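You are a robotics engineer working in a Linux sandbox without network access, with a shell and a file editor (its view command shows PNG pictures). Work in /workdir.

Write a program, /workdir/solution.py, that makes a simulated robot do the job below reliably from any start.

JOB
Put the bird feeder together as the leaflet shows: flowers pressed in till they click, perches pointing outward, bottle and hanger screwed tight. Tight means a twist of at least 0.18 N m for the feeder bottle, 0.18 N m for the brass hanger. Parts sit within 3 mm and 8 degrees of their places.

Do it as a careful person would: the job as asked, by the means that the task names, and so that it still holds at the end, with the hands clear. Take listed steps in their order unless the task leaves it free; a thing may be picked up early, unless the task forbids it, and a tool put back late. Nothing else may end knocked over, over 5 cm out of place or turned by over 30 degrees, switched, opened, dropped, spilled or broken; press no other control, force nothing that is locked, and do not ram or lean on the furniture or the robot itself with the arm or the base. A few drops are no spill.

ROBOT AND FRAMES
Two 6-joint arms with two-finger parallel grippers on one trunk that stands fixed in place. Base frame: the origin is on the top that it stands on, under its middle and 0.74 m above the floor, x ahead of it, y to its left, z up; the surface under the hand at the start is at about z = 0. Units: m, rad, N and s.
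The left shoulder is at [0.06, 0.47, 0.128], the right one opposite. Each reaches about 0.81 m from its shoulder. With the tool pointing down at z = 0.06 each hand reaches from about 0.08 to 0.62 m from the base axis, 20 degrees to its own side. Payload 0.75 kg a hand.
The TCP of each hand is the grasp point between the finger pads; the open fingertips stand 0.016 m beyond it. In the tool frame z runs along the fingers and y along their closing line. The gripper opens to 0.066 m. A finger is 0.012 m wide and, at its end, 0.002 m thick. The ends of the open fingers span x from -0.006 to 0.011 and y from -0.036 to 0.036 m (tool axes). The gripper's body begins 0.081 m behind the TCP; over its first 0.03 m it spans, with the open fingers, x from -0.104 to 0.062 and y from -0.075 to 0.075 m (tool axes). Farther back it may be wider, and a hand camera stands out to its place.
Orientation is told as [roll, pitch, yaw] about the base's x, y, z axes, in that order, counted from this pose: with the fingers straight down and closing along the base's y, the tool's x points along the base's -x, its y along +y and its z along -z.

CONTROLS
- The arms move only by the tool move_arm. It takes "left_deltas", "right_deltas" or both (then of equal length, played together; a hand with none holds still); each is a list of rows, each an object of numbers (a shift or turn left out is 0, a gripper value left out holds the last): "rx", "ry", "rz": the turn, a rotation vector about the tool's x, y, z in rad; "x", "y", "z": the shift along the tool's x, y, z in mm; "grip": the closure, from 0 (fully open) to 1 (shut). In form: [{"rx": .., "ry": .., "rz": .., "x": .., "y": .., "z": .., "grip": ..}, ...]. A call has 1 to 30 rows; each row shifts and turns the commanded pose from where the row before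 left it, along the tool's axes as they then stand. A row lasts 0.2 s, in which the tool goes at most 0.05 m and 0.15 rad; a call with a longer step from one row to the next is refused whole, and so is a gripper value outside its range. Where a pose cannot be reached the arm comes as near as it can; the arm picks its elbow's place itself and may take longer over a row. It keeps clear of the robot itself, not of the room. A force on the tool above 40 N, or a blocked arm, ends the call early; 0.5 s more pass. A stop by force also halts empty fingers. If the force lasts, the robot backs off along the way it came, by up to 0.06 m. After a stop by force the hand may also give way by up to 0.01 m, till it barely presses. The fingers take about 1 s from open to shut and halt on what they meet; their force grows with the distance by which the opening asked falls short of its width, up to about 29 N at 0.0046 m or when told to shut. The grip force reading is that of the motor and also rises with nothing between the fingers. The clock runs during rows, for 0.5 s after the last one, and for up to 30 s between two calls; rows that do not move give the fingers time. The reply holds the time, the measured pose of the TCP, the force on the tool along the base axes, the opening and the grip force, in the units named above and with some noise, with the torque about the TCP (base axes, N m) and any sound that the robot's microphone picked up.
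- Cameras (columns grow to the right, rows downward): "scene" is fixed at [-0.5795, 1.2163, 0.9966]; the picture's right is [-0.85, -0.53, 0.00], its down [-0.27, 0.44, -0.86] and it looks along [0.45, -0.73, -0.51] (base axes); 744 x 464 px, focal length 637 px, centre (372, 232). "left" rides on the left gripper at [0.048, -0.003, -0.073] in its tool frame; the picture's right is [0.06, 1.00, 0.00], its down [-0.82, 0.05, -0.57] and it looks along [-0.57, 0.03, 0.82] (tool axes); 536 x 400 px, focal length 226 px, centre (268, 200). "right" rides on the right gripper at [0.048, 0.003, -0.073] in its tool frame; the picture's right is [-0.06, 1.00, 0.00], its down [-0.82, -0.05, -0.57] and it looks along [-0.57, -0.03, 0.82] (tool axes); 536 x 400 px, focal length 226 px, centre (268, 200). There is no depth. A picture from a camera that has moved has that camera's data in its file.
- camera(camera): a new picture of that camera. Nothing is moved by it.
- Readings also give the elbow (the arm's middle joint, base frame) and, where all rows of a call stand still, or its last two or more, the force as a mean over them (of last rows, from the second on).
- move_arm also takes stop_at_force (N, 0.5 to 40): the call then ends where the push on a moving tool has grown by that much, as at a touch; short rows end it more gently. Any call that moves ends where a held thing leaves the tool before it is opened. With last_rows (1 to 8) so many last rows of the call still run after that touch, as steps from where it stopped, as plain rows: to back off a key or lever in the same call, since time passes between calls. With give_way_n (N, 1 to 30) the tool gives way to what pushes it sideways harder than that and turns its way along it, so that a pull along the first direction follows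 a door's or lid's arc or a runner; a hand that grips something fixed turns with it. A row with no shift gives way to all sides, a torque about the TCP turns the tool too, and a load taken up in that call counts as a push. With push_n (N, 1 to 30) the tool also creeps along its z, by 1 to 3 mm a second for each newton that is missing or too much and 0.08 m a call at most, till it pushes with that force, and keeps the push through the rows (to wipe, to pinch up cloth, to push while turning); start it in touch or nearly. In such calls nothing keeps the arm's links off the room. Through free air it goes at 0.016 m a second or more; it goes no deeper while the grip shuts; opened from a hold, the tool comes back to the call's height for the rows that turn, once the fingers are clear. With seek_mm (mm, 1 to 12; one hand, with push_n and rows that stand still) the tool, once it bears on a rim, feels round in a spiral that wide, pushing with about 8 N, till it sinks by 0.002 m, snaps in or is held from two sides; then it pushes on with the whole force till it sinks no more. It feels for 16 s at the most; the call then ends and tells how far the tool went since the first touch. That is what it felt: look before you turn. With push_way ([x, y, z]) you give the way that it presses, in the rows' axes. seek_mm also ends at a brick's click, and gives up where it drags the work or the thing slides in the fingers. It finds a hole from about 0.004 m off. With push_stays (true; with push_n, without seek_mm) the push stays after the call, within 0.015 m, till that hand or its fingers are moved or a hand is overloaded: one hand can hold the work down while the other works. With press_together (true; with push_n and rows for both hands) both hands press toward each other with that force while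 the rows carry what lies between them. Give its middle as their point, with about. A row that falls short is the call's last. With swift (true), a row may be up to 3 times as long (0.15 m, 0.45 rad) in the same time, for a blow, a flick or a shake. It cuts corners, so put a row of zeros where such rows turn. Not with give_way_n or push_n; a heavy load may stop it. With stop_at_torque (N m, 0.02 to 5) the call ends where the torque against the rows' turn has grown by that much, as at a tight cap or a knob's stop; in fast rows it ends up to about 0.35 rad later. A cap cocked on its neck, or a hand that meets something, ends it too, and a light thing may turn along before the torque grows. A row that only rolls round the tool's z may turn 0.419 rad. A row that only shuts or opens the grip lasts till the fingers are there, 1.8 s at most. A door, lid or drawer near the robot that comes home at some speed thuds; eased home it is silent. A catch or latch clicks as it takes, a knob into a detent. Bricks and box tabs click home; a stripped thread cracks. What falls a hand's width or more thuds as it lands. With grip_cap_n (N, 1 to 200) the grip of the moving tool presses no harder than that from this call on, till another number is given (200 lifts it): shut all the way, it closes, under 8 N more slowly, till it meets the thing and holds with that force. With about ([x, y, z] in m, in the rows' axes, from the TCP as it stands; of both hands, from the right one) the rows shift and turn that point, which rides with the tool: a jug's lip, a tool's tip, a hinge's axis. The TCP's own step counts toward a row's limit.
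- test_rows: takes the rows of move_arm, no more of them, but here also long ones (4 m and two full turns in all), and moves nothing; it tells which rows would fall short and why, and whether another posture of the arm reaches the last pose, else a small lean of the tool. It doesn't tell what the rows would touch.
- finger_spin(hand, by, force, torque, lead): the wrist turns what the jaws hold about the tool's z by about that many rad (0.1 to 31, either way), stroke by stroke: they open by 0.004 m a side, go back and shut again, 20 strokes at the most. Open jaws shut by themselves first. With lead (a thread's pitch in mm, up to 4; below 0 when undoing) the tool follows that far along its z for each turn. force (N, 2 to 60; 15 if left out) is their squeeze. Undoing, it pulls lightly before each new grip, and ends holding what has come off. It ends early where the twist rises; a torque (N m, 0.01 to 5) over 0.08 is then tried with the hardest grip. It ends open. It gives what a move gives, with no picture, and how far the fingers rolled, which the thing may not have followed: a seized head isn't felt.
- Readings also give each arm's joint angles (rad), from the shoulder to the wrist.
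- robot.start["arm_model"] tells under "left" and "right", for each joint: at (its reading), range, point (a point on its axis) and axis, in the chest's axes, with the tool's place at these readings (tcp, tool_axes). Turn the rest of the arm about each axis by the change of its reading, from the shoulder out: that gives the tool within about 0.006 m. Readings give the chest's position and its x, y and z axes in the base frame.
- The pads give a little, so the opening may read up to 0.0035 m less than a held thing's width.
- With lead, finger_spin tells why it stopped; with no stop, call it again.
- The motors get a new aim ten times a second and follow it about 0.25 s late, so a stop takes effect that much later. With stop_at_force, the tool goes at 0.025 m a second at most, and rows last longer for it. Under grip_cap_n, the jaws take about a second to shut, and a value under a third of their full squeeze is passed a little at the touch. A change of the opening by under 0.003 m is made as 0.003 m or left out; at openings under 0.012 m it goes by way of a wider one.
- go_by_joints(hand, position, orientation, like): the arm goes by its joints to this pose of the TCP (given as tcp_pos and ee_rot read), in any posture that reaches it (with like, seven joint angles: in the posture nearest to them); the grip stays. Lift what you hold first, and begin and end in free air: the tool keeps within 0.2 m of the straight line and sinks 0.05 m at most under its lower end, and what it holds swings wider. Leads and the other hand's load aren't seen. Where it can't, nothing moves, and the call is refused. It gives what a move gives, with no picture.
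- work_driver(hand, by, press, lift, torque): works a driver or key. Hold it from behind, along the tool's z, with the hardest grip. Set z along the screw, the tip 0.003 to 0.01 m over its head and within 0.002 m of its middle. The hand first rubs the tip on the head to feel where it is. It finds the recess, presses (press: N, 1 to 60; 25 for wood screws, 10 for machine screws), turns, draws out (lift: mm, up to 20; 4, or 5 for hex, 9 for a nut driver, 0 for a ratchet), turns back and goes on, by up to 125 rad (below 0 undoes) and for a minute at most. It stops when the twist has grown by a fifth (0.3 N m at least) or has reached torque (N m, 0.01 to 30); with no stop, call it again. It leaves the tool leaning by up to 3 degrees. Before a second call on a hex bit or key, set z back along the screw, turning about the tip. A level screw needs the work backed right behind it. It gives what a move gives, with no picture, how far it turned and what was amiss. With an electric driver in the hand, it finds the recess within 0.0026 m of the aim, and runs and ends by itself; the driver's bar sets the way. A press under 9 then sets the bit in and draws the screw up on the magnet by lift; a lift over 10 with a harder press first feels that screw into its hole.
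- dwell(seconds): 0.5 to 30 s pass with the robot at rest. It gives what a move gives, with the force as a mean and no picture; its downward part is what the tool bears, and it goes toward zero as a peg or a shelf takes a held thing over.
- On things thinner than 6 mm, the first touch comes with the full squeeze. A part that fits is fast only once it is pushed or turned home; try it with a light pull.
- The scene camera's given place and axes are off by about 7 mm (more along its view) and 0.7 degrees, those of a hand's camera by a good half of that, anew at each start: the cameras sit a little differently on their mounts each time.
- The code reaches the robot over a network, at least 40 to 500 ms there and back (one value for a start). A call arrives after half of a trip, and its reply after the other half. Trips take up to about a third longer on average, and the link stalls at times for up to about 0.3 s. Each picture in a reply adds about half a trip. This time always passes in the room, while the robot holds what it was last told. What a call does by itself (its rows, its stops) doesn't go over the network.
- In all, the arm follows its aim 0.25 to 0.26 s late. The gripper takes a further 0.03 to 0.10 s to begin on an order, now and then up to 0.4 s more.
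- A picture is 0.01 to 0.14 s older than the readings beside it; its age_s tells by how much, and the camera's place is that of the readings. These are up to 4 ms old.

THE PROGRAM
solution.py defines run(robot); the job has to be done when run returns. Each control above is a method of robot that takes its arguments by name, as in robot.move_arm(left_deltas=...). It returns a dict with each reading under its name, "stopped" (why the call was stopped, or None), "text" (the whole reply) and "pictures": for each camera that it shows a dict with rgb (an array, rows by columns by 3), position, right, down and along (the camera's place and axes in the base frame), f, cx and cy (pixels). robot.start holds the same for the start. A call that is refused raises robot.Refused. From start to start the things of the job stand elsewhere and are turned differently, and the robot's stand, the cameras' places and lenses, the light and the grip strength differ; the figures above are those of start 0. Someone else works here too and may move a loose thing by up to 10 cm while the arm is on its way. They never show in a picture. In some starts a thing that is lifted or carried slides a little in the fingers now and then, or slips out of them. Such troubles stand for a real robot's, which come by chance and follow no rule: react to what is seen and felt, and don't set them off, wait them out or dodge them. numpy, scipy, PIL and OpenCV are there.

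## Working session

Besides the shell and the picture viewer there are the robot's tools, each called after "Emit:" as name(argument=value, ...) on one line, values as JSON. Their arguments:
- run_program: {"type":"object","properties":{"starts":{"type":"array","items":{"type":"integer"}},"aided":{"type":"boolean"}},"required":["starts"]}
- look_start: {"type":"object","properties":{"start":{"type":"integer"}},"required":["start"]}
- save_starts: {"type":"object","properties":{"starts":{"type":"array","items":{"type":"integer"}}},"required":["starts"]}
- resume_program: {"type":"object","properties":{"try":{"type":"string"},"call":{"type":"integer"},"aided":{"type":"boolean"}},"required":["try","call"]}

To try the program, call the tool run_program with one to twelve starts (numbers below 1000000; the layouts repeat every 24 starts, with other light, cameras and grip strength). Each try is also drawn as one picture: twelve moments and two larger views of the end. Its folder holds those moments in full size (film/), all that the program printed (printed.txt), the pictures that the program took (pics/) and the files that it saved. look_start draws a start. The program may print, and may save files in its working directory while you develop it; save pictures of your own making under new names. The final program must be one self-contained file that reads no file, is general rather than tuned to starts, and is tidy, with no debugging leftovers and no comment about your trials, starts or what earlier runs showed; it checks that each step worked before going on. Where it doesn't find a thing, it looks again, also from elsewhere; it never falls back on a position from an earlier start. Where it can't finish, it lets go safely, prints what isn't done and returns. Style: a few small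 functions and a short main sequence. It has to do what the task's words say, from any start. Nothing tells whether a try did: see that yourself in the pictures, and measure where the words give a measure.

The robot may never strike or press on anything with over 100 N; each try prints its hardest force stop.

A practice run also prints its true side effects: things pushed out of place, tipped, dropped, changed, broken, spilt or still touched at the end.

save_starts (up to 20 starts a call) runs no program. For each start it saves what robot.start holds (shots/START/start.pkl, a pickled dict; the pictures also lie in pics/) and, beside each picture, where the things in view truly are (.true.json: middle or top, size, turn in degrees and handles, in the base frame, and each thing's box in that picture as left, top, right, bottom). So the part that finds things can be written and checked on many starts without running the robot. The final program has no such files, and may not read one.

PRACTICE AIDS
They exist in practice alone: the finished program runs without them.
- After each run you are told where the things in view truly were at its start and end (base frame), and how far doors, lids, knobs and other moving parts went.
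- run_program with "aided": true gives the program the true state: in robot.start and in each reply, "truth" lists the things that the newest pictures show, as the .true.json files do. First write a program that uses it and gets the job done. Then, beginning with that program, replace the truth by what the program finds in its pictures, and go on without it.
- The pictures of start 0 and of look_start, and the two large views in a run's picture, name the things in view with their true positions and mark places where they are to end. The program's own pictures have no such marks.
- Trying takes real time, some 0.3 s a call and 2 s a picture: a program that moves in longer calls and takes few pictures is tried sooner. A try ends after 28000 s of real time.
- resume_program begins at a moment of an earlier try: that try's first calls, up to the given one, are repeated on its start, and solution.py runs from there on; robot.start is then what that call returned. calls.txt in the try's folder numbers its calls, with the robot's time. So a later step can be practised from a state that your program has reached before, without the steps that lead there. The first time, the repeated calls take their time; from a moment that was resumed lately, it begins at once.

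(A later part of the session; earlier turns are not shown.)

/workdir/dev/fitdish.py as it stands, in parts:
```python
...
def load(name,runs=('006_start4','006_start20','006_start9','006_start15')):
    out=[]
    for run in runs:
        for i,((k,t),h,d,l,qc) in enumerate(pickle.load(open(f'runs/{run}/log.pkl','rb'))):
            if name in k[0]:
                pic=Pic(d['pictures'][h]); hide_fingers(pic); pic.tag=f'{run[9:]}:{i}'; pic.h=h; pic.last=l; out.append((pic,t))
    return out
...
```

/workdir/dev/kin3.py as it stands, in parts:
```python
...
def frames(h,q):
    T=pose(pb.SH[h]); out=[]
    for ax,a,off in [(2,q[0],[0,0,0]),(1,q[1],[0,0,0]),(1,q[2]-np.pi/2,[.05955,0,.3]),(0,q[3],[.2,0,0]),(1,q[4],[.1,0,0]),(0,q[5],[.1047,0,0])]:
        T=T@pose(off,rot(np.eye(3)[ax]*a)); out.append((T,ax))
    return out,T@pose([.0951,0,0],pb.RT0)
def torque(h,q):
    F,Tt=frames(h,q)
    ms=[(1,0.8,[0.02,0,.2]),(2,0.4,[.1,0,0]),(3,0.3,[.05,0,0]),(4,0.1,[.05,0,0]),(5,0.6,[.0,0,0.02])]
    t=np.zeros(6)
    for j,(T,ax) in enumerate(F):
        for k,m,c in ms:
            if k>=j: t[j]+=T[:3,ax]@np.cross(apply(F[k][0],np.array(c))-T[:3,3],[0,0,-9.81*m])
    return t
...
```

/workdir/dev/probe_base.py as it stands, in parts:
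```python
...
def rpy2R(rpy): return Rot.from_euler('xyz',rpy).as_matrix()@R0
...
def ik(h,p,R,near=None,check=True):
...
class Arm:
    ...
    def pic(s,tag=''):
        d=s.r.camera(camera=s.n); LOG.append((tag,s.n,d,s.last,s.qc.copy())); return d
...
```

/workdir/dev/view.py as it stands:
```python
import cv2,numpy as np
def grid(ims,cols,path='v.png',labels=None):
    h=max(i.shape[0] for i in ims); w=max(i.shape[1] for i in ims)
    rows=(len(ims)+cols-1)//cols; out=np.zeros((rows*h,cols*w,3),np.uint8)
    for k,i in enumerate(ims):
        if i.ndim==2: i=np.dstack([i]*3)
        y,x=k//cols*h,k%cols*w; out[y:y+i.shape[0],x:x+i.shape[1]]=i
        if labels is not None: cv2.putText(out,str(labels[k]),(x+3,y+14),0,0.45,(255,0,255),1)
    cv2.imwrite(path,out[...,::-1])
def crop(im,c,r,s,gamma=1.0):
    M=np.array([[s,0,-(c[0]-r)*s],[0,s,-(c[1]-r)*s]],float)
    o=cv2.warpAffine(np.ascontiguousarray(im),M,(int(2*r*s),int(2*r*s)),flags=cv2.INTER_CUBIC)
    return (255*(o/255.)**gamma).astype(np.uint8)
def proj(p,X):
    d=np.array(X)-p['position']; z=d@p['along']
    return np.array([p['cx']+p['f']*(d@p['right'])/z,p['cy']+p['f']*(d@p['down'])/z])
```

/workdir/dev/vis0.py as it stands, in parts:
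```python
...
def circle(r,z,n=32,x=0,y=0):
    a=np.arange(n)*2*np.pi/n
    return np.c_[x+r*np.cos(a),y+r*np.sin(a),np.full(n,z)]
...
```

View /workdir/v.png

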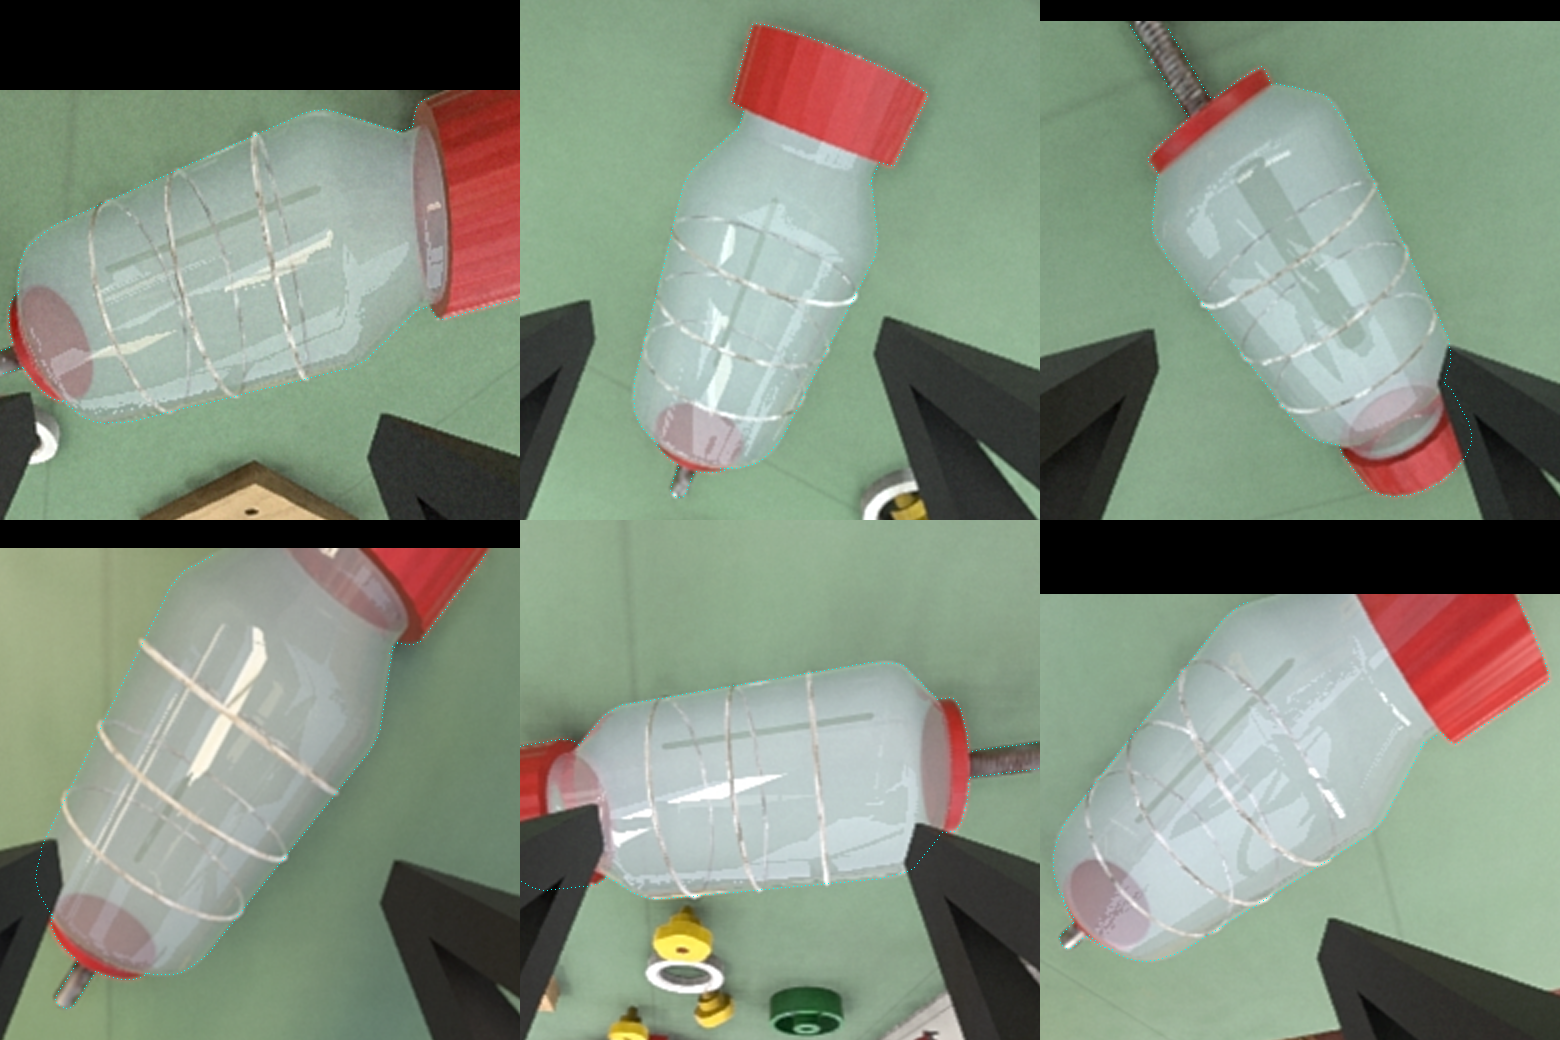

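```bash
cd /workdir; cat > /tmp/f1.py <<'E'
import sys,os,pickle,glob; sys.path.insert(0,'/workdir/dev')
from kin3 import *
rows=[]
for f in sorted(glob.glob('runs/00[67]*/mov.pkl')):
    M=pickle.load(open(f,'rb')); prev={}
    for tag,h,qc,cp,cR,d in M:
        sg=1 if h=='right' else -1
        qr=np.array(d[h+'_joint angles'])[[0,1,3,4,5,6]]*[sg,1,1,sg,1,sg]
        q=pb.ik(h,d[h+'_tcp_pos'],pb.rpy2R(d[h+'_ee_rot']),qr,False)
        if h in prev and not d['stopped'] and q[4]>0.3:
            F,Tt=frames(h,q); J=np.array([np.r_[np.cross(T[:3,ax],Tt[:3,3]-T[:3,3]),T[:3,ax]] for T,ax in F])
            tau=J@np.r_[d[h+'_ft_force'],d[h+'_torque']]
            rows.append((f,h,tag,q,q-qc,q-prev[h][0],torque(h,q),tau,d['t']-prev['t'],qr-q))
        prev[h]=(q,qc); prev['t']=d['t']
print(len(rows))
q,e,dq,g,tau=[np.array([r[i] for r in rows]) for i in(3,4,5,6,7)]
jump=np.array(['jump' in r[2] for r in rows])
print('quant',np.array([r[9] for r in rows]).std(0))
for j in range(6):
    for name,sel in(('rows',~jump),('jump',jump)):
        s=(np.abs(dq[:,j])>0.03)&sel
        sg=np.sign(dq[s,j]); A=np.c_[np.ones(s.sum()),g[s,j],-sg,-sg*np.abs(g[s,j])]
        w=np.ones(s.sum())
        for _ in range(10):
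            x=np.linalg.lstsq(A*w[:,None],e[s,j]*w,rcond=None)[0]; r=e[s,j]-A@x; w=1/np.sqrt(1+(r/0.002)**2)
        print(j,name,s.sum(),'c,sag,w0,w1',(x*1000).round(2),'mad',(np.median(np.abs(r))*1000).round(2),'p90',(np.percentile(np.abs(r),90)*1000).round(1),'g range',g[s,j].min().round(2),g[s,j].max().round(2))
    A=np.c_[np.ones(len(e)),e[:,j],g[:,j]]; x=np.linalg.lstsq(A,tau[:,j],rcond=None)[0]; print('   tau= c,K,g',x.round(3),'res',(tau[:,j]-A@x).std().round(3),'of',tau[:,j].std().round(3))
print([ (round(r[8],1),round(np.abs(r[5]).max(),2)) for r in rows if 'jump' in r[2]][:30])
for f in sorted({r[0] for r in rows}):
  for h in('left','right'):
    o=[]
    for j in range(6):
        s=np.array([r[0]==f and r[1]==h for r in rows])&(np.abs(dq[:,j])>0.03)&~jump
        if s.sum()<8: continue
        sg=np.sign(dq[s,j]); A=np.c_[np.ones(s.sum()),-sg] if j not in(1,2) else np.c_[g[s,j],-sg*np.abs(g[s,j])]
        o.append((np.linalg.lstsq(A,e[s,j],rcond=None)[0]*1000).round(1))
    print(f[5:16],h,*o)
E
python /tmp/f1.py
```

```text
864
quant [0.0007 0.0009 0.0013 0.0011 0.0013 0.0015]
0 rows 422 c,sag,w0,w1 [0.01 0.   3.52 0.  ] mad 1.36 p90 3.9 g range 0.0 0.0
0 jump 76 c,sag,w0,w1 [-0.1   0.    2.83  0.  ] mad 1.18 p90 3.2 g range 0.0 0.0
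   tau= c,K,g [0.009 4.868 0.   ] res 0.779 of 0.779
1 rows 449 c,sag,w0,w1 [3.89 2.95 9.35 1.95] mad 2.67 p90 7.5 g range -0.99 8.03
1 jump 70 c,sag,w0,w1 [5.38 2.62 9.76 1.5 ] mad 1.11 p90 3.7 g range 1.22 7.95
   tau= c,K,g [ -0.129 -17.679   0.181] res 1.553 of 1.616
2 rows 579 c,sag,w0,w1 [-8.69  5.36 -7.43  6.19] mad 3.64 p90 10.5 g range 2.43 3.6
2 jump 76 c,sag,w0,w1 [14.88 -2.55  2.58  2.08] mad 1.8 p90 5.3 g range 2.82 3.56
   tau= c,K,g [  1.627 313.207  -1.203] res 2.63 of 4.613
3 rows 430 c,sag,w0,w1 [0.2  8.52 5.17 2.34] mad 1.78 p90 5.0 g range -0.5 0.51
3 jump 11 c,sag,w0,w1 [-0.46  6.84  3.01  6.84] mad 1.23 p90 2.9 g range -0.19 0.38
   tau= c,K,g [-0.005 -4.773 -0.567] res 0.247 of 0.271
4 rows 560 c,sag,w0,w1 [-0.55 13.03  6.79 -0.19] mad 3.3 p90 8.6 g range -0.27 0.48
4 jump 69 c,sag,w0,w1 [-0.51  9.39  4.89 -8.34] mad 1.57 p90 5.1 g range -0.23 0.47
   tau= c,K,g [  -0.128 -226.262    1.681] res 2.528 of 3.074
5 rows 471 c,sag,w0,w1 [  0.53  25.76   5.65 -76.28] mad 2.41 p90 6.6 g range -0.03 0.03
5 jump 67 c,sag,w0,w1 [ -0.51  34.56   5.38 -92.05] mad 1.33 p90 4.3 g range -0.02 0.02
   tau= c,K,g [-0.005  2.844 -0.132] res 0.043 of 0.046
[(2.5, np.float64(2.31)), (4.1, np.float64(4.59)), (4.2, np.float64(4.59)), (4.2, np.float64(4.59)), (4.2, np.float64(4.6)), (2.5, np.float64(2.28)), (1.8, np.float64(0.87)), (2.3, np.float64(1.37)), (2.9, np.float64(2.81)), (3.5, np.float64(3.73)), (2.5, np.float64(2.31)), (1.8, np.float64(0.88)), (2.5, np.float64(2.31)), (4.3, np.float64(4.59)), (4.3, np.float64(4.63)), (4.3, np.float64(4.63)), (4.2, np.float64(4.6)), (4.3, np.float64(4.59)), (2.5, np.float64(2.28)), (1.9, np.float64(0.87)), (2.0, np.float64(0.98)), (2.5, np.float64(2.31)), (4.2, np.float64(4.62)), (4.2, np.float64(4.63)), (2.6, np.float64(2.3)),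 (1.8, np.float64(0.88)), (2.6, np.float64(2.33)), (4.3, np.float64(4.63)), (4.3, np.float64(4.59)), (4.3, np.float64(4.63))]
006_start15 left [0.2 3.4] [3.7 2.9] [2.2 3.2] [-0.8  5.8] [-0.2  5.8] [0.5 4.8]
006_start15 right [-0.2  3. ] [3.8 3.1] [2.2 3.6] [-1.1  5.7] [1.2 7. ] [-0.   6.2]
006_start20 left [0.2 4.1] [3.9 3.5] [2.3 2.7] [-0.9  6.3] [-1.5  5.9] [0.9 6.3]
006_start20 right [0.7 3.6] [3.8 3.5] [2.  3.3] [-0.7  6.6] [1. 6.] [0.9 6.6]
006_start4/ left [-0.3  4.5] [3.8 3.7] [2.5 3.7] [0.1 8.2] [-0.3  6.9] [-2.   6.3]
006_start4/ right [-0.1  4.2] [3.8 3.9] [1.8 3.2] [-0.4  5.7] [1.2 6.6] [1.  5.8]
006_start9/ left [-0.3  2.7] [3.8 3.9] [3.2 3.9] [-0.5  6.9] [-2.3  6.2] [0.1 5.4]
006_start9/ right [-0.5  3.8] [3.8 3.1] [1.6 3.9] [1.3 5.4] [-0.6  6.4] [-0.8  5.8]
007_start2/ left [-0.   3.1] [3.6 3.7] [2.7 3.7] [2.3 6.5] [0.9 9. ] [-1.6  1.6]
007_start2/ right [-0.1  3.8] [3.7 3.7] [2.8 4.3] [-1.4  7.4] [-1.3  8.3] [-1.4  1.4]
007_start26 left [-0.7  3. ] [3.7 4. ] [3.2 4. ] [1.7 6.8] [0.3 9.5] [-2.2  2.2]
007_start26 right [-0.3  3.9] [3.7 3.7] [2.2 4.4] [-0.9  7.5] [0.6 8.4] [-1.2  1.2]
007_start30 left [-0.7  3.9] [3.5 3.2] [2.6 3.5] [1.3 5.9] [0.2 7.8] [-2.  2.]
007_start30 right [-0.4  2.8] [3.8 3.9] [2.7 4.7] [-1.   6.4] [0.4 8.5] [-2.  2.]
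007_start6/ left [0.5 4. ] [3.5 3.4] [3.3 4. ] [1.3 5.1] [-1.8  7.4] [-2.1  2.1]
007_start6/ right [0.6 4.3] [3.5 4.1] [3.6 5.3] [-1.8  6.1] [-1.6  9.5] [-1.9  1.9]
```

```bash
cd /workdir; cat > /tmp/b3.py <<'E'
import sys; sys.path.insert(0,'dev'); sys.argv=sys.argv[:1]
from fitparts import *
from view import *
D=load('finger',['007_start2']); 
grid([(255*(p.raw/255.)**0.6).astype(np.uint8) for p,g in D[:6]],3,labels=[g for p,g in D[:6]])
E
python /tmp/b3.py
```

```text
(no output)
```

View /workdir/v.png

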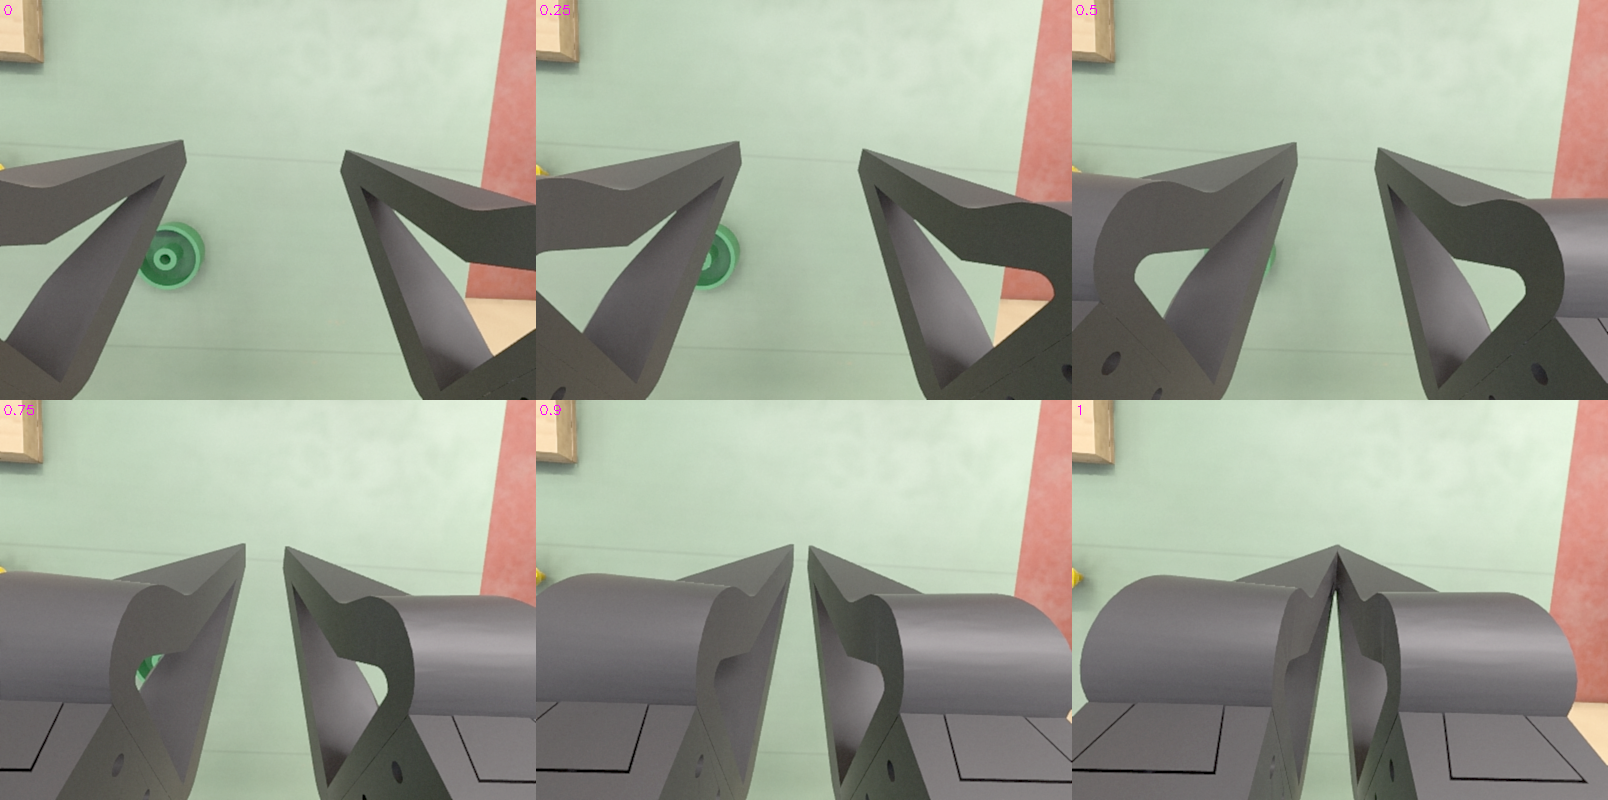

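```bash
mkdir -p /workdir/src; cd /workdir/src; cat > a_geom.py <<'E'
"""Put the bird feeder together with two arms, guided by their hand cameras.

Poses are 4x4 matrices in the base frame; shapes are lists of convex point sets.
"""
import copy

import cv2
import numpy as np
from scipy.optimize import least_squares
from scipy.spatial import ConvexHull
from scipy.spatial.transform import Rotation

MM = 0.001
DEG = np.pi / 180
X, Y, Z = np.eye(3)
inv = np.linalg.inv
norm = np.linalg.norm


class Trouble(Exception):
    """A step could not be done."""


# ---------------------------------------------------------------- geometry

def pose(shift=(0, 0, 0), turn=(0, 0, 0)):
    """Pose, or stack of poses, from shifts and rotation vectors."""
    shift, turn = np.broadcast_arrays(np.asarray(shift, float), np.asarray(turn, float))
    T = np.zeros(shift.shape[:-1] + (4, 4))
    R = Rotation.from_rotvec(turn.reshape(-1, 3).copy()).as_matrix()
    T[..., :3, :3], T[..., :3, 3], T[..., 3, 3] = R.reshape(T[..., :3, :3].shape), shift, 1
    return T


def turned(axis, angle):
    return pose(turn=np.multiply.outer(angle, axis))


def raised(T, height):
    return pose(height * Z) @ T


def rotvec(T):
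    return Rotation.from_matrix(T[..., :3, :3]).as_rotvec()


def apply(T, points):
    return points @ np.swapaxes(T[..., :3, :3], -1, -2) + (
        T[..., None, :3, 3] if np.ndim(points) > 1 else T[..., :3, 3])


def tilt(T):
    return np.arccos(np.clip(T[..., 2, 2], -1, 1))


def ramp(x, zero, one):
    return np.clip((x - zero) / (one - zero), 0, 1)


def around(n):
    return np.arange(n) * 2 * np.pi / n


def lathe(*profile, n=24):
    """Solid of revolution through (radius, height) pairs in mm."""
    a, grow = around(n), 1 + (np.pi / n) ** 2 / 3
    return MM * np.vstack([np.c_[grow * r * np.cos(a), grow * r * np.sin(a), np.full(n, z)]
                           for r, z in profile])


def ring(*profile, n=24):
    rims = lathe(*profile, n=n).reshape(-1, n, 3)
    return [rims[:, [i - 1, i]].reshape(-1, 3) for i in range(n)]


def box(xs, ys, zs):
    """Box between limits in mm."""
    return MM * np.array([(x, y, z) for x in xs for y in ys for z in zs], float)


def skin(pieces, spacing):
    """Points spread over the surface of a shape."""
    points = []
    for piece in pieces:
        for corners in piece[ConvexHull(piece).simplices]:
            n = int(norm(corners - np.roll(corners, 1, 0), axis=1).max() / spacing * 2) + 1
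            mix = [(i, j, n - i - j) for i in range(n + 1) for j in range(n + 1 - i)]
            points.append(np.array(mix) / n @ corners)
    points = np.vstack(pieces + points)
    return points[np.unique(np.round(points / spacing), axis=0, return_index=True)[1]]


E
cat > b_arm.py <<'E'
# ---------------------------------------------------------------- arms

DOWN = turned(Y, np.pi)                 # the tool's axes at roll = pitch = yaw = 0
UPPER_ARM = np.array([0.05955, 0, 0.3])
FOREARM, HAND = 0.3, 0.1998
LOWEST = np.array([-2.9, -1.7, 0.1, -2.6, 0.25, -2.9])
HIGHEST = np.array([2.9, 1.15, 2.9, 2.6, 2.1, 2.9])
STRETCH = 0.598                         # farthest the wrist is sent from the shoulder
WIDEST = 0.066


def finger(side, opening):
    """One finger in the tool's axes: its blade and its root."""
    blade = MM * np.array([(-2, 0, 16.4), (9, 0, 16.4), (-2, 2, 16.4), (9, 2, 16.4),
                           (19, 5, -38), (19, 26, -38), (-21, 5, -38), (-21, 26, -38)])
    root = box((-24, 29), (6, 42), (-58, -42))
    return [(piece + Y * opening / 2) * (1, side, 1) for piece in (blade, root)]


def chain(q):
    """Poses of the elbow, the wrist and the TCP from the shoulder, for joint angles q."""
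    q = np.moveaxis(q, -1, 0)
    elbow = (turned(Z, q[0]) @ turned(Y, q[1]) @ pose(UPPER_ARM) @ turned(Y, q[2] - np.pi / 2))
    wrist = elbow @ pose(FOREARM * X) @ turned(X, q[3]) @ turned(Y, q[4])
    return elbow, wrist, wrist @ turned(X, q[5]) @ pose(HAND * X, np.pi / 2 * Y)


def lag(q, way):
    """How far the soft joints rest from their aim after moving the given way."""
    elbow, wrist, tool = chain(q)
    lever = [(T[..., :2, 3] * np.stack([np.cos(q[..., 0]), np.sin(q[..., 0])], -1)).sum(-1)
             for T in (elbow, wrist, tool)]
    load = 7.0 * lever[0] + 6.4 * lever[1] + 3.2 * lever[2]
    sag, band = np.zeros(q.shape), np.zeros(q.shape) + (3.7, 9.4, 11, 6, 7.5, 5)
    sag[..., 1], sag[..., 2] = 3.9 + 2.95 * load, 8
    band[..., 1] += 1.95 * np.abs(load)
    return 0.001 * (sag - way * band)


class Arm:
    """One arm. Its readings are off by constant joint offsets, which calibrate() finds."""

    def __init__(self, robot, name):
        self.robot, self.name = robot, name
        side = 1 if name == "right" else -1
        self.signs = np.array([side, 1, 1, side, 1, side])
        self.base = pose((0.06, -0.47 * side, 0.128))
        self.home = pose((0.3, -0.47 * side, 0.3)) @ DOWN
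        self.offset = np.zeros(6)
        self.trim = np.zeros((2, 6))    # learnt lag of each joint, going down and going up
        self.held = None
        self.read(robot.start)
        self.aim, self.aim_known = self.reading, False
        self.given_mount = inv(self.tool) @ camera_pose(robot.start["pictures"][name])
        self.mount = self.given_mount

    def forward(self, q):
        return self.base @ chain(q)[2]

    def inverse(self, T):
        """Joint angles for tool poses, and how far within the arm's limits they lie."""
        wrist = T[..., :3, 3] - HAND * T[..., :3, 2] - self.base[:3, 3]
        span, upper = norm(wrist, axis=-1), norm(UPPER_ARM)
        kink = np.arctan2(UPPER_ARM[0], UPPER_ARM[2])
        d = np.clip(span, 0.05, STRETCH + 0.006)
        q0 = np.arctan2(wrist[..., 1], wrist[..., 0])
        q1 = (np.arccos(wrist[..., 2] / span) - kink
              - np.arccos((upper ** 2 + d ** 2 - FOREARM ** 2) / (2 * upper * d)))
        q2 = kink + np.arccos((d ** 2 - upper ** 2 - FOREARM ** 2) / (2 * upper * FOREARM))
        M = turned(Y, np.pi / 2 - q1 - q2) @ turned(Z, -q0) @ T @ turned(Y, -np.pi / 2)
        q = np.stack([q0, q1, q2, np.arctan2(M[..., 1, 0], -M[..., 2, 0]),
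                      np.arccos(np.clip(M[..., 0, 0], -1, 1)),
                      np.arctan2(M[..., 0, 1], M[..., 0, 2])], -1)
        room = np.minimum(q - LOWEST, HIGHEST - q).min(-1)
        return q, np.minimum(room, 10 * np.minimum(STRETCH - span, span - 0.17))

    def joints_read(self, T):
        return self.inverse(T)[0]

    def read(self, reply):
        turn = Rotation.from_euler("xyz", reply[self.name + "_ee_rot"]).as_rotvec()
        self.reading = self.joints_read(pose(reply[self.name + "_tcp_pos"], turn) @ DOWN)
        self.opening = reply[self.name + "_opening"]
        self.reply = reply
        return reply

    @property
    def q(self):
        return self.reading + self.offset

    @property
    def tool(self):
        return self.forward(self.q)

    def call(self, control, **arguments):
        """Call a control that may leave the commanded pose anywhere near the measured one."""
        self.read(control(**arguments))
        self.aim, self.aim_known = self.reading, False
        return self.reply

    def rows(self, rows, **options):
        return self.read(self.robot.move_arm(**{self.name + "_deltas": rows}, **options))

    def grip(self, opening, force=200):
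        closure = float(np.clip(1 - opening / WIDEST, 0, 1))
        self.rows([{"grip": closure}, {}], grip_cap_n=force)

    def play(self, aims, **options):
        """Command a series of joint readings; False if the move was stopped."""
        rows = []
        for aim in aims:
            step = inv(self.forward(self.aim)) @ self.forward(aim)
            n = int(max(norm(step[:3, 3]) / 0.045, norm(rotvec(step)) / 0.14)) + 1
            poses = self.forward(np.linspace(self.aim, aim, n + 1))
            for step in inv(poses[:-1]) @ poses[1:]:
                values = np.r_[step[:3, 3] / MM, rotvec(step)].tolist()
                rows.append(dict(zip(("x", "y", "z", "rx", "ry", "rz"), values)))
            self.aim = aim
        rows.append({})
        for i in range(0, len(rows), 30):
            if self.rows(rows[i:i + 30], **options)["stopped"]:
                self.aim, self.aim_known = self.reading, False
                return False
        return True

    def follow(self, path, learn=True, **options):
        """Move through true joint angles, leading each joint by its lag."""
        steps = np.diff(path, axis=0, prepend=[self.q])
        way = np.clip(steps / 0.0004, -1, 1)
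        trim = self.trim.mean(0) + way * (self.trim[1] - self.trim[0]) / 2
        done = self.play(path - self.offset - lag(path, way) - trim, **options)
        if done and learn:
            miss = np.clip(self.q - path[-1], -0.01, 0.01)
            self.trim += miss * np.array([way[-1] == -1, way[-1] == 1])
        return done

    def glide(self, goal, step=0.012, **options):
        """Move the tool straight to a pose, by steps of the given length."""
        start = self.tool
        move = inv(start) @ goal
        n = int(max(norm(move[:3, 3]), 0.2 * norm(rotvec(move))) / step) + 1
        t = np.arange(1, n + 1)[:, None] / n
        path = self.inverse(start @ pose(t * move[:3, 3], t * rotvec(move)))[0]
        return self.follow(np.clip(path, LOWEST - 0.1, HIGHEST + 0.08), **options)

    def miss(self, goal):
        move = inv(self.tool) @ goal
        return max(norm(move[:3, 3]), 0.04 * norm(rotvec(move)))

    def settle(self, goal, within=0.7 * MM):
        for _ in range(5):
            if self.miss(goal) > within:
                self.glide(goal, 0.006)

    def jump(self, q):
        """Go by the joints, which also makes the commanded pose known."""
        aim = q - self.offset - lag(q, np.clip((q - self.q) / 0.01, -1, 1))
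        T = self.forward(aim)
        angles = Rotation.from_matrix((T @ DOWN)[:3, :3]).as_euler("xyz")
        self.read(self.robot.go_by_joints(
            hand=self.name, position=T[:3, 3].tolist(), orientation=angles.tolist(),
            like=np.insert(aim * self.signs, 2, 0).tolist()))
        self.aim_known = not self.reply["stopped"]
        self.aim = aim if self.aim_known else self.reading

    def picture(self):
        return Picture(self, self.robot.camera(camera=self.name)["pictures"][self.name])


E
cat > c_vision.py <<'E'
# ---------------------------------------------------------------- pictures

# Each colour is judged from log(red / green), log(blue / green) and brightness,
# after the picture is balanced so that the table top has a fixed colour.
TABLE = np.array([130, 162, 126], np.float32)
COLOURS = {
    "table": lambda r, b, v: ramp(abs(r + 0.21), 0.14, 0.08) * ramp(abs(b + 0.24), 0.14, 0.08),
    "red": lambda r, b, v: ramp(r, 0.2, 0.5) * ramp(b, -0.5, -0.3),
    "yellow": lambda r, b, v: ramp(b, -0.5, -0.95) * ramp(r, 0.7, 0.5) * ramp(r, -0.3, -0.1),
    "maroon": lambda r, b, v: ramp(r, 0.25, 0.5) * ramp(b, -0.9, -0.4),
    "brass": lambda r, b, v: ramp(b, -0.4, -0.7) * ramp(r, -0.2, 0),
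    "black": lambda r, b, v: (ramp(v, 0.75, 0.5) * ramp(r, -0.2, -0.08) * ramp(r, 0.45, 0.25)
                              * ramp(b, -0.4, -0.2)),
    "white": lambda r, b, v: ramp(v, 0.3, 0.5) * ramp(r + b, -0.35, -0.15) * ramp(r, 0.3, 0.15),
    "green": lambda r, b, v: ramp(r, -0.28, -0.45),
    "wood": lambda r, b, v: (ramp(r, -0.08, 0.1) * ramp(r, 0.6, 0.45) * ramp(b, -0.95, -0.7)
                             * ramp(b, -0.1, -0.2)),
    "dark": lambda r, b, v: ramp(v, 0.75, 0.25),
    "bottle": lambda r, b, v: np.maximum(ramp(b, -0.2, -0.09) * ramp(v, 0.45, 0.65),
                                         ramp(r, -0.15, -0.03) * ramp(b, -0.4, -0.25)),
}


def camera_pose(data):
    axes = Rotation.from_matrix(np.c_[data["right"], data["down"], data["along"]])
    return pose(data["position"], axes.as_rotvec())


def sample(image, pixels):
    pixels = pixels.astype(np.float32)
    return cv2.remap(image, pixels[..., 0], pixels[..., 1], cv2.INTER_LINEAR,
                     borderMode=cv2.BORDER_REPLICATE)


class Picture:
    """A hand camera's picture, with a mask of what must not be looked at."""

    def __init__(self, arm, data):
        self.arm, self.f = arm, data["f"]
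        self.middle = np.array([data["cx"], data["cy"]]) - 0.5
        self.reading = arm.joints_read(camera_pose(data) @ inv(arm.given_mount))
        self.opening = arm.opening
        self.rgb = np.asarray(data["rgb"], np.float32)
        self.size = self.rgb.shape[:2]
        some = self.rgb[::4, ::4].reshape(-1, 3)
        r, g, b = some.T
        top = some[(g > 1.08 * r) & (g > 1.03 * b) & (r > 0.6 * g) & (g > 60)]
        balance = TABLE / np.median(top, axis=0) if len(top) > 50 else 1
        even = cv2.GaussianBlur(self.rgb, (0, 0), 0.7) * balance + 6
        self.tones = (np.log(even[..., 0] / even[..., 1]), np.log(even[..., 2] / even[..., 1]),
                      even.max(2) / 168)
        self.colours = {}
        self.place()

    def place(self):
        """Work out the camera's pose with the arm's present calibration."""
        self.tool = self.arm.forward(self.reading + self.arm.offset)
        self.eye = self.tool @ self.arm.mount
        self.view = inv(self.eye)
        self.hidden = np.ones(self.size, np.uint8)
        self.hidden[2:-2, 2:-2] = 0
        fingers = finger(1, self.opening) + finger(-1, self.opening)
        self.hidden = self.without([(fingers, self.tool)]).hidden

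    def colour(self, name):
        if name not in self.colours:
            self.colours[name] = COLOURS[name](*self.tones).astype(np.float32)
        return self.colours[name]

    def project(self, points, T=np.eye(4)):
        p = apply(self.view @ T, points)
        return p[..., :2] / np.maximum(p[..., 2:], 0.001) * self.f + self.middle, p[..., 2]

    def on_level(self, pixel, height):
        ray = self.eye[:3, :3] @ np.r_[(pixel - self.middle) / self.f, 1]
        return self.eye[:3, 3] + ray * (height - self.eye[2, 3]) / min(ray[2], -0.01)

    def silhouette(self, pieces, T):
        mask = np.zeros(self.size, np.uint8)
        for piece in pieces:
            pixels, depth = self.project(piece, T)
            if depth.min() > 0.005:
                hull = cv2.convexHull((16 * pixels).astype(np.int32))
                cv2.fillConvexPoly(mask, hull, 1, shift=4)
        return mask

    def without(self, bodies):
        """The same picture with some (pieces, pose) bodies masked out."""
        other = copy.copy(self)
        for pieces, T in bodies:
            other.hidden = other.hidden | cv2.dilate(self.silhouette(pieces, T), np.ones((5, 5)))
        return other

    def rim(self, corners, T):
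        """Points along a convex figure's outline, and their outward normals in the picture."""
        pixels, depth = self.project(corners, T)
        if depth.min() < 0.01:
            return np.zeros((0, 3)), np.zeros((0, 2))
        i = cv2.convexHull(pixels.astype(np.float32), returnPoints=False).ravel()
        j = np.roll(i, -1)
        sides = pixels[j] - pixels[i]
        lengths = norm(sides, axis=1) + 1e-9
        ends = np.cumsum(lengths)
        n = int(np.clip(ends[-1] / 2.5, 4, 400))
        along = (np.arange(n) + 0.5) * ends[-1] / n
        k = np.searchsorted(ends, along)
        i, j, t = i[k], j[k], 1 - (ends[k] - along) / lengths[k]
        t = t * depth[i] / (t * depth[i] + (1 - t) * depth[j])
        return (corners[i] + t[:, None] * (corners[j] - corners[i]),
                sides[k, ::-1] * (1, -1) / lengths[k, None])

    def shows(self, pixels):
        return sample(self.hidden, pixels[:, None])[:, 0] == 0

    def expected_edges(self, kind, T):
        """The outline and the marks of a part, as (colour, points, normals)."""
        points, normals = map(np.vstack, zip(*[self.rim(piece, T) for piece in kind.pieces]))
        if len(points):
            beside = self.project(points, T)[0] + 2 * normals
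            free = sample(self.silhouette(kind.pieces, T), beside[:, None])[:, 0] == 0
            yield kind.colour, points[free], normals[free]
        eye = apply(inv(T), self.eye[:3, 3])
        for colour, corners in kind.marks:
            sight = eye - corners.mean(0)
            if sight[2] > 0.35 * norm(sight):
                yield (colour, *self.rim(corners, T))

    def find_edges(self, colour, pixels, normals, reach):
        """Where a colour ends along each normal, and how clearly."""
        steps = np.arange(-reach - 2, reach + 2.1)
        c = sample(self.colour(colour), pixels[:, None] + steps[:, None] * normals[:, None])
        fall = (c[:, :-4] + c[:, 1:-3] - c[:, 3:-1] - c[:, 4:]) / 2
        best = np.argmax(fall * (1 - 0.4 * (steps[2:-2] / reach) ** 2), axis=1)
        edges = pixels + steps[best + 2, None] * normals
        for _ in range(2):
            c = sample(self.rgb, edges[:, None] + np.arange(-2.25, 2.3, 0.5)[:, None]
                       * normals[:, None])
            inner, outer = c[:, :2].mean(1, keepdims=True), c[:, -2:].mean(1, keepdims=True)
            share = ((c - outer) * (inner - outer)).sum(2) / (((inner - outer) ** 2).sum(2) + 1)
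            edges = edges + (np.clip(share, 0, 1).sum(1, keepdims=True) / 2 - 2.5) * normals
        clear = ramp(fall[np.arange(len(best)), best], 0.15, 0.5)
        return edges, clear * self.shows(edges + 2 * normals)

    def match(self, kind, T, reach):
        found = [(np.zeros((0, 3)), np.zeros((0, 2)), np.zeros((0, 2)), np.zeros(0))]
        for colour, points, normals in self.expected_edges(kind, T):
            pixels = self.project(points, T)[0]
            seen = self.shows(pixels + 2 * normals) if len(points) else np.zeros(0, bool)
            if seen.any():
                found.append((points[seen], normals[seen],
                              *self.find_edges(colour, pixels[seen], normals[seen], reach)))
        return [np.concatenate(column) for column in zip(*found)]


class Fit:
    """A part's pose fitted to the edges in a picture.

    The pose may leave its first guess by about `spread` (shifts, then turns) in `frame`.
    """

    def __init__(self, picture, kind, guess, spread, reach=8, frame=None):
        frame = pose(apply(guess, kind.centre)) if frame is None else frame
        local, spread, change = inv(frame) @ guess, np.array(spread), np.zeros(6)
        self.picture, self.T = picture, guess
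        for reach in [r for r in (24, 18, 12, 8, 5, 3, 3, 3) if r <= reach]:
            points, normals, edges, clear = picture.match(kind, self.T, reach)
            for _ in range(3):
                pixels, depth = picture.project(points, self.T)
                error = ((edges - pixels) * normals).sum(1)
                slope = np.c_[picture.f * normals, -((pixels - picture.middle) * normals).sum(1)]
                slope = slope / depth[:, None] @ (picture.view @ frame)[:3, :3]
                lever = apply(inv(frame) @ self.T, points) - change[:3]
                J = np.c_[slope, np.cross(lever, slope)]
                weight = clear / (1 + (error / max(reach / 2.5, 1.2)) ** 2) ** 2
                self.information = J.T @ (J * weight[:, None])
                stiff = reach / spread ** 2
                change += np.linalg.solve(self.information + np.diag(stiff),
                                          J.T @ (weight * error) - stiff * change)
                self.T = frame @ pose(change[:3], change[3:]) @ local
        self.support = weight.sum()
        self.quality = self.support / (len(weight) + 5)


E
cat > d_parts.py <<'E'
# ---------------------------------------------------------------- the parts

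class Kind:
    """A kind of part: its looks, the ways it lies on the table and where it is gripped."""

    def __init__(self, name, count, colour, pieces, marks=(), rests=(np.eye(4),)):
        self.name, self.count, self.colour = name, count, colour
        self.pieces, self.marks, self.rests = pieces, marks, rests
        self.corners = np.vstack(pieces)
        self.centre = (self.corners.min(0) + self.corners.max(0)) / 2
        self.radius = norm(self.corners - self.centre, axis=1).max()
        self.skin = skin(pieces, self.radius / 5)

    def grounded(self, T, place=None):
        """The pose let down onto the table, with the part's centre over a place if given."""
        shift = np.zeros(T.shape[:-2] + (3,))
        shift[..., 2] = -apply(T, self.corners)[..., 2].min(-1)
        if place is not None:
            shift[..., :2] = place[:2] - apply(T, self.centre)[..., :2]
        return pose(shift) @ T


def resting(up):
    """The turn that brings a direction of a part to the top."""
    axis = np.cross(up, Z)
    return turned(axis / norm(axis), np.arccos(up[2] / norm(up)))


def copies(poses, *pieces):
    return [apply(T, piece) for T in poses for piece in pieces]


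UPRIGHT, ON_SIDE = np.eye(4), turned(Y, 90 * DEG)
PORTS = turned(Z, around(4)) @ pose(50 * MM * X)
SOCKETS = turned(Z, around(4)) @ pose(80 * MM * X)

DISH = Kind(
    "dish", 1, "red",
    [lathe((70, 0), (70, 16), (66, 20), n=72), lathe((15, 20), (15, 38), (12, 41))]
    + copies(PORTS, lathe((9, 20), (9, 30.5)))
    + copies(SOCKETS, box((-20, 9), (-9, 9), (0, 19.6))),
    [("dark", mark) for mark in [lathe((10.8, 39.3))] + copies(PORTS, lathe((4.22, 29.1)))
     + copies(SOCKETS, box((-4.25, 4.25), (-4.25, 4.25), (18,)))])
FLOWER = Kind(
    "flower", 4, "yellow",
    [lathe((13.6, 16.6), (13.6, 25)), lathe((8.45, 9.3), (8.45, 16.6)),
     lathe((2.7, 0), (3.9, 1.2), (3.9, 9.3), n=12)],
    [("maroon", lathe((3.3, 25)))],
    [UPRIGHT, turned(Y, 57 * DEG), ON_SIDE, turned(Y, 180 * DEG)])
PERCH = Kind(
    "perch", 4, "black",
    [box((-7.7, 7.7), (-7.7, 7.7), (13, 28.7)), box((-4, 4), (-4, 4), (0.5, 13)),
     box((7, 34), (-2.35, 2.35), (16.3, 20.5)),
     apply(pose((0.0342, 0, 0.0182), 90 * DEG * X), lathe((2.8, -22), (2.8, 22), n=12))],
    rests=[turned(Y, 26 * DEG), UPRIGHT, resting(X), resting((0.33, 0.94, 0)),
           resting((0.33, -0.94, 0)), turned(Y, 166 * DEG)])
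SEAL = Kind("seal", 1, "white", ring((24, 0), (24, 8.5), (17.5, 8.5), (16.5, 7.5), (16.5, 0)))
BOTTLE = Kind(
    "bottle", 1, "bottle",
    [lathe((22.7, 0), (22.7, 16)), lathe((19, 16), (19, 21)),
     lathe((19, 21), (28, 34.5), (29, 38.5), (29, 106), (27.4, 114), (18.7, 122)),
     lathe((17.8, 122), (17.8, 126.3)), lathe((3.5, 126), (3.5, 157), n=12)],
    rests=[ON_SIDE, UPRIGHT])
MOAT = Kind("moat", 1, "green", [lathe((27, 0), (27, 18.1), n=40), lathe((8.5, 10), (8.5, 21.2))],
            [("dark", lathe((4.4, 21.2))), ("dark", lathe((23.8, 18.1), n=40))])
HANGER = Kind(
    "hanger", 1, "brass",
    [lathe((13, 0), (13, 14.7), (10.4, 17.3))]
    + copies([pose(31.75 * MM * Z, 90 * DEG * X)],
             *ring(*zip(12.25 + 2.2 * np.cos(around(6)), 2.2 * np.sin(around(6))), n=12)),
    rests=[turned(X, 108 * DEG), UPRIGHT])
LOOSE = [BOTTLE, MOAT, SEAL, FLOWER, HANGER, PERCH]


E
cd ..; cat > dev/lib.py <<'E'
import glob,pickle,sys,os,cv2,numpy as np,types
cv2.setNumThreads(1)
np.set_printoptions(precision=3,suppress=True,linewidth=220)
sys.path.insert(0,'/workdir/dev')
from view import grid,crop
def source(): return ''.join(open(f).read() for f in sorted(glob.glob('/workdir/src/*.py')))
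S=types.ModuleType('sol'); sys.modules['sol']=S; open('/tmp/sol_all.py','w').write(source()); exec(compile(source(),'/tmp/sol_all.py','exec'),S.__dict__)
def draw(pic,items,s=2,gamma=0.8,hidden=True):
    im=cv2.resize((255*(pic.rgb/255.)**gamma).astype(np.uint8),None,fx=s,fy=s,interpolation=cv2.INTER_CUBIC)
    if hidden:
        cs=cv2.findContours(cv2.resize(pic.hidden,None,fx=s,fy=s,interpolation=cv2.INTER_NEAREST),cv2.RETR_LIST,cv2.CHAIN_APPROX_SIMPLE)[0]; cv2.drawContours(im,cs,-1,(255,0,255),1)
    for kind,T in items:
        for c,P,N in pic.expected_edges(kind,T):
            for u in (pic.project(P,T)[0]+.5)*s-.5:
                if abs(u).max()<1e4: cv2.circle(im,(int(round(u[0])),int(round(u[1]))),1 if s>1 else 0,(0,255,255) if c==kind.colour else (255,255,255),-1)
    return im
E
cat > /tmp/t1.py <<'E'
import sys; sys.path.insert(0,'/workdir/dev')
from lib import *
from sol import *
class R: pass
r=R(); r.start=pickle.load(open('shots/2/start.pkl','rb'))
A={h:Arm(r,h) for h in('left','right')}
print(A['left'].reading,r.start['left_joint angles'],A['left'].given_mount)
CAL=pickle.load(open('dev/cal.pkl','rb')); ims=[]
for (k,g),h,d,l,qc in pickle.load(open('runs/007_start2/log.pkl','rb')):
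    if k[0]=='finger' and g in(0,0.5,0.9):
        a=A[h]; a.mount=CAL[('007_start2',h)][1]; a.read(l); ims.append(draw(Picture(a,d['pictures'][h]),[],1,0.6))
grid(ims,3)
for k in [DISH]+LOOSE: print(k.name,len(k.skin),k.radius)
# refit lag
rows=[]
for f in sorted(glob.glob('runs/00[67]*/mov.pkl')):
    prev={}
    for tag,h,qc,cp,cR,d in pickle.load(open(f,'rb')):
        a=A[h]; a.read(d); q=a.reading
        if h in prev and not d['stopped'] and np.abs(q-qc).max()<0.1: rows.append((q,q-qc,q-prev[h]))
        prev[h]=q
q,e,dq=map(np.array,zip(*rows)); res=e-lag(q,np.sign(dq))
el,wr,to=chain(q); u=np.c_[np.cos(q[:,0]),np.sin(q[:,0])]; L=np.array([(T[:,:2,3]*u).sum(1) for T in(el,wr,to)]).T
for j in range(6):
    s=np.abs(dq[:,j])>0.03; print(j,np.median(res[s,j])*1000,np.median(np.abs(res[s,j]))*1000)
    sg=np.sign(dq[:,j]); ax={3:el[:,:3,0],4:wr[:,:3,1]}.get(j,wr[:,:3,1]); gt=np.cross(to[:,:3,2],-Z); gt=(gt*ax).sum(1)
    F={1:L,2:L[:,1:]-L[:,:1]}.get(j,gt[:,None])
    M=np.c_[np.ones(len(q)),F,-sg,-sg[:,None]*(F if j<3 else abs(F))][s]; w=np.ones(s.sum())
    for _ in range(10):
        x=np.linalg.lstsq(M*w[:,None],e[s,j]*w,rcond=None)[0]; rr=e[s,j]-M@x; w=1/np.sqrt(1+(rr/0.002)**2)
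    print('   ',(x*1000).round(1),np.median(np.abs(rr))*1000)
E
python /tmp/t1.py
```

```text
[-0.667 -0.037  1.447  0.001  1.738 -0.667] [0.667, -0.037, 0.0, 1.447, 0.0, 1.74, 0.665] [[ 0.06  -0.817 -0.574  0.047]
 [ 0.998  0.049  0.034 -0.003]
 [ 0.    -0.575  0.818 -0.073]
 [ 0.     0.     0.     1.   ]]
dish 152 0.09177281732626498
bottle 134 0.0817523274682736
moat 276 0.029057890054533415
seal 228 0.024508386862486718
flower 236 0.018529135441478196
hanger 109 0.02668706156955644
perch 82 0.031589764875495044
0 -0.019632443021907683 1.364806663613197
    [ 0.  -0.5  3.4 -0.9] 1.3477772872694325
1 1.3925867531811258 2.9207851806276133
    [  8.1  49.8  -3.1  15.5  -0.8 -31.3  47.4  11.8] 2.494637284800481
2 -0.7003238032613317 3.551675173361874
    [-10.9  76.7 -12.4  -6.1  57.3   0.9] 3.3658947260240373
3 0.10340303266447894 2.352699654279698
    [0.1 7.3 4.8 2.6] 1.8125909736353774
4 -0.3016553284517706 3.7154077836951056
    [-0.2  9.4  6.   1.7] 3.3520365667744043
5 0.5518063992580843 2.3041046497281235
    [ 0.4 -2.4  5.7 -5.5] 2.33342511346039
```

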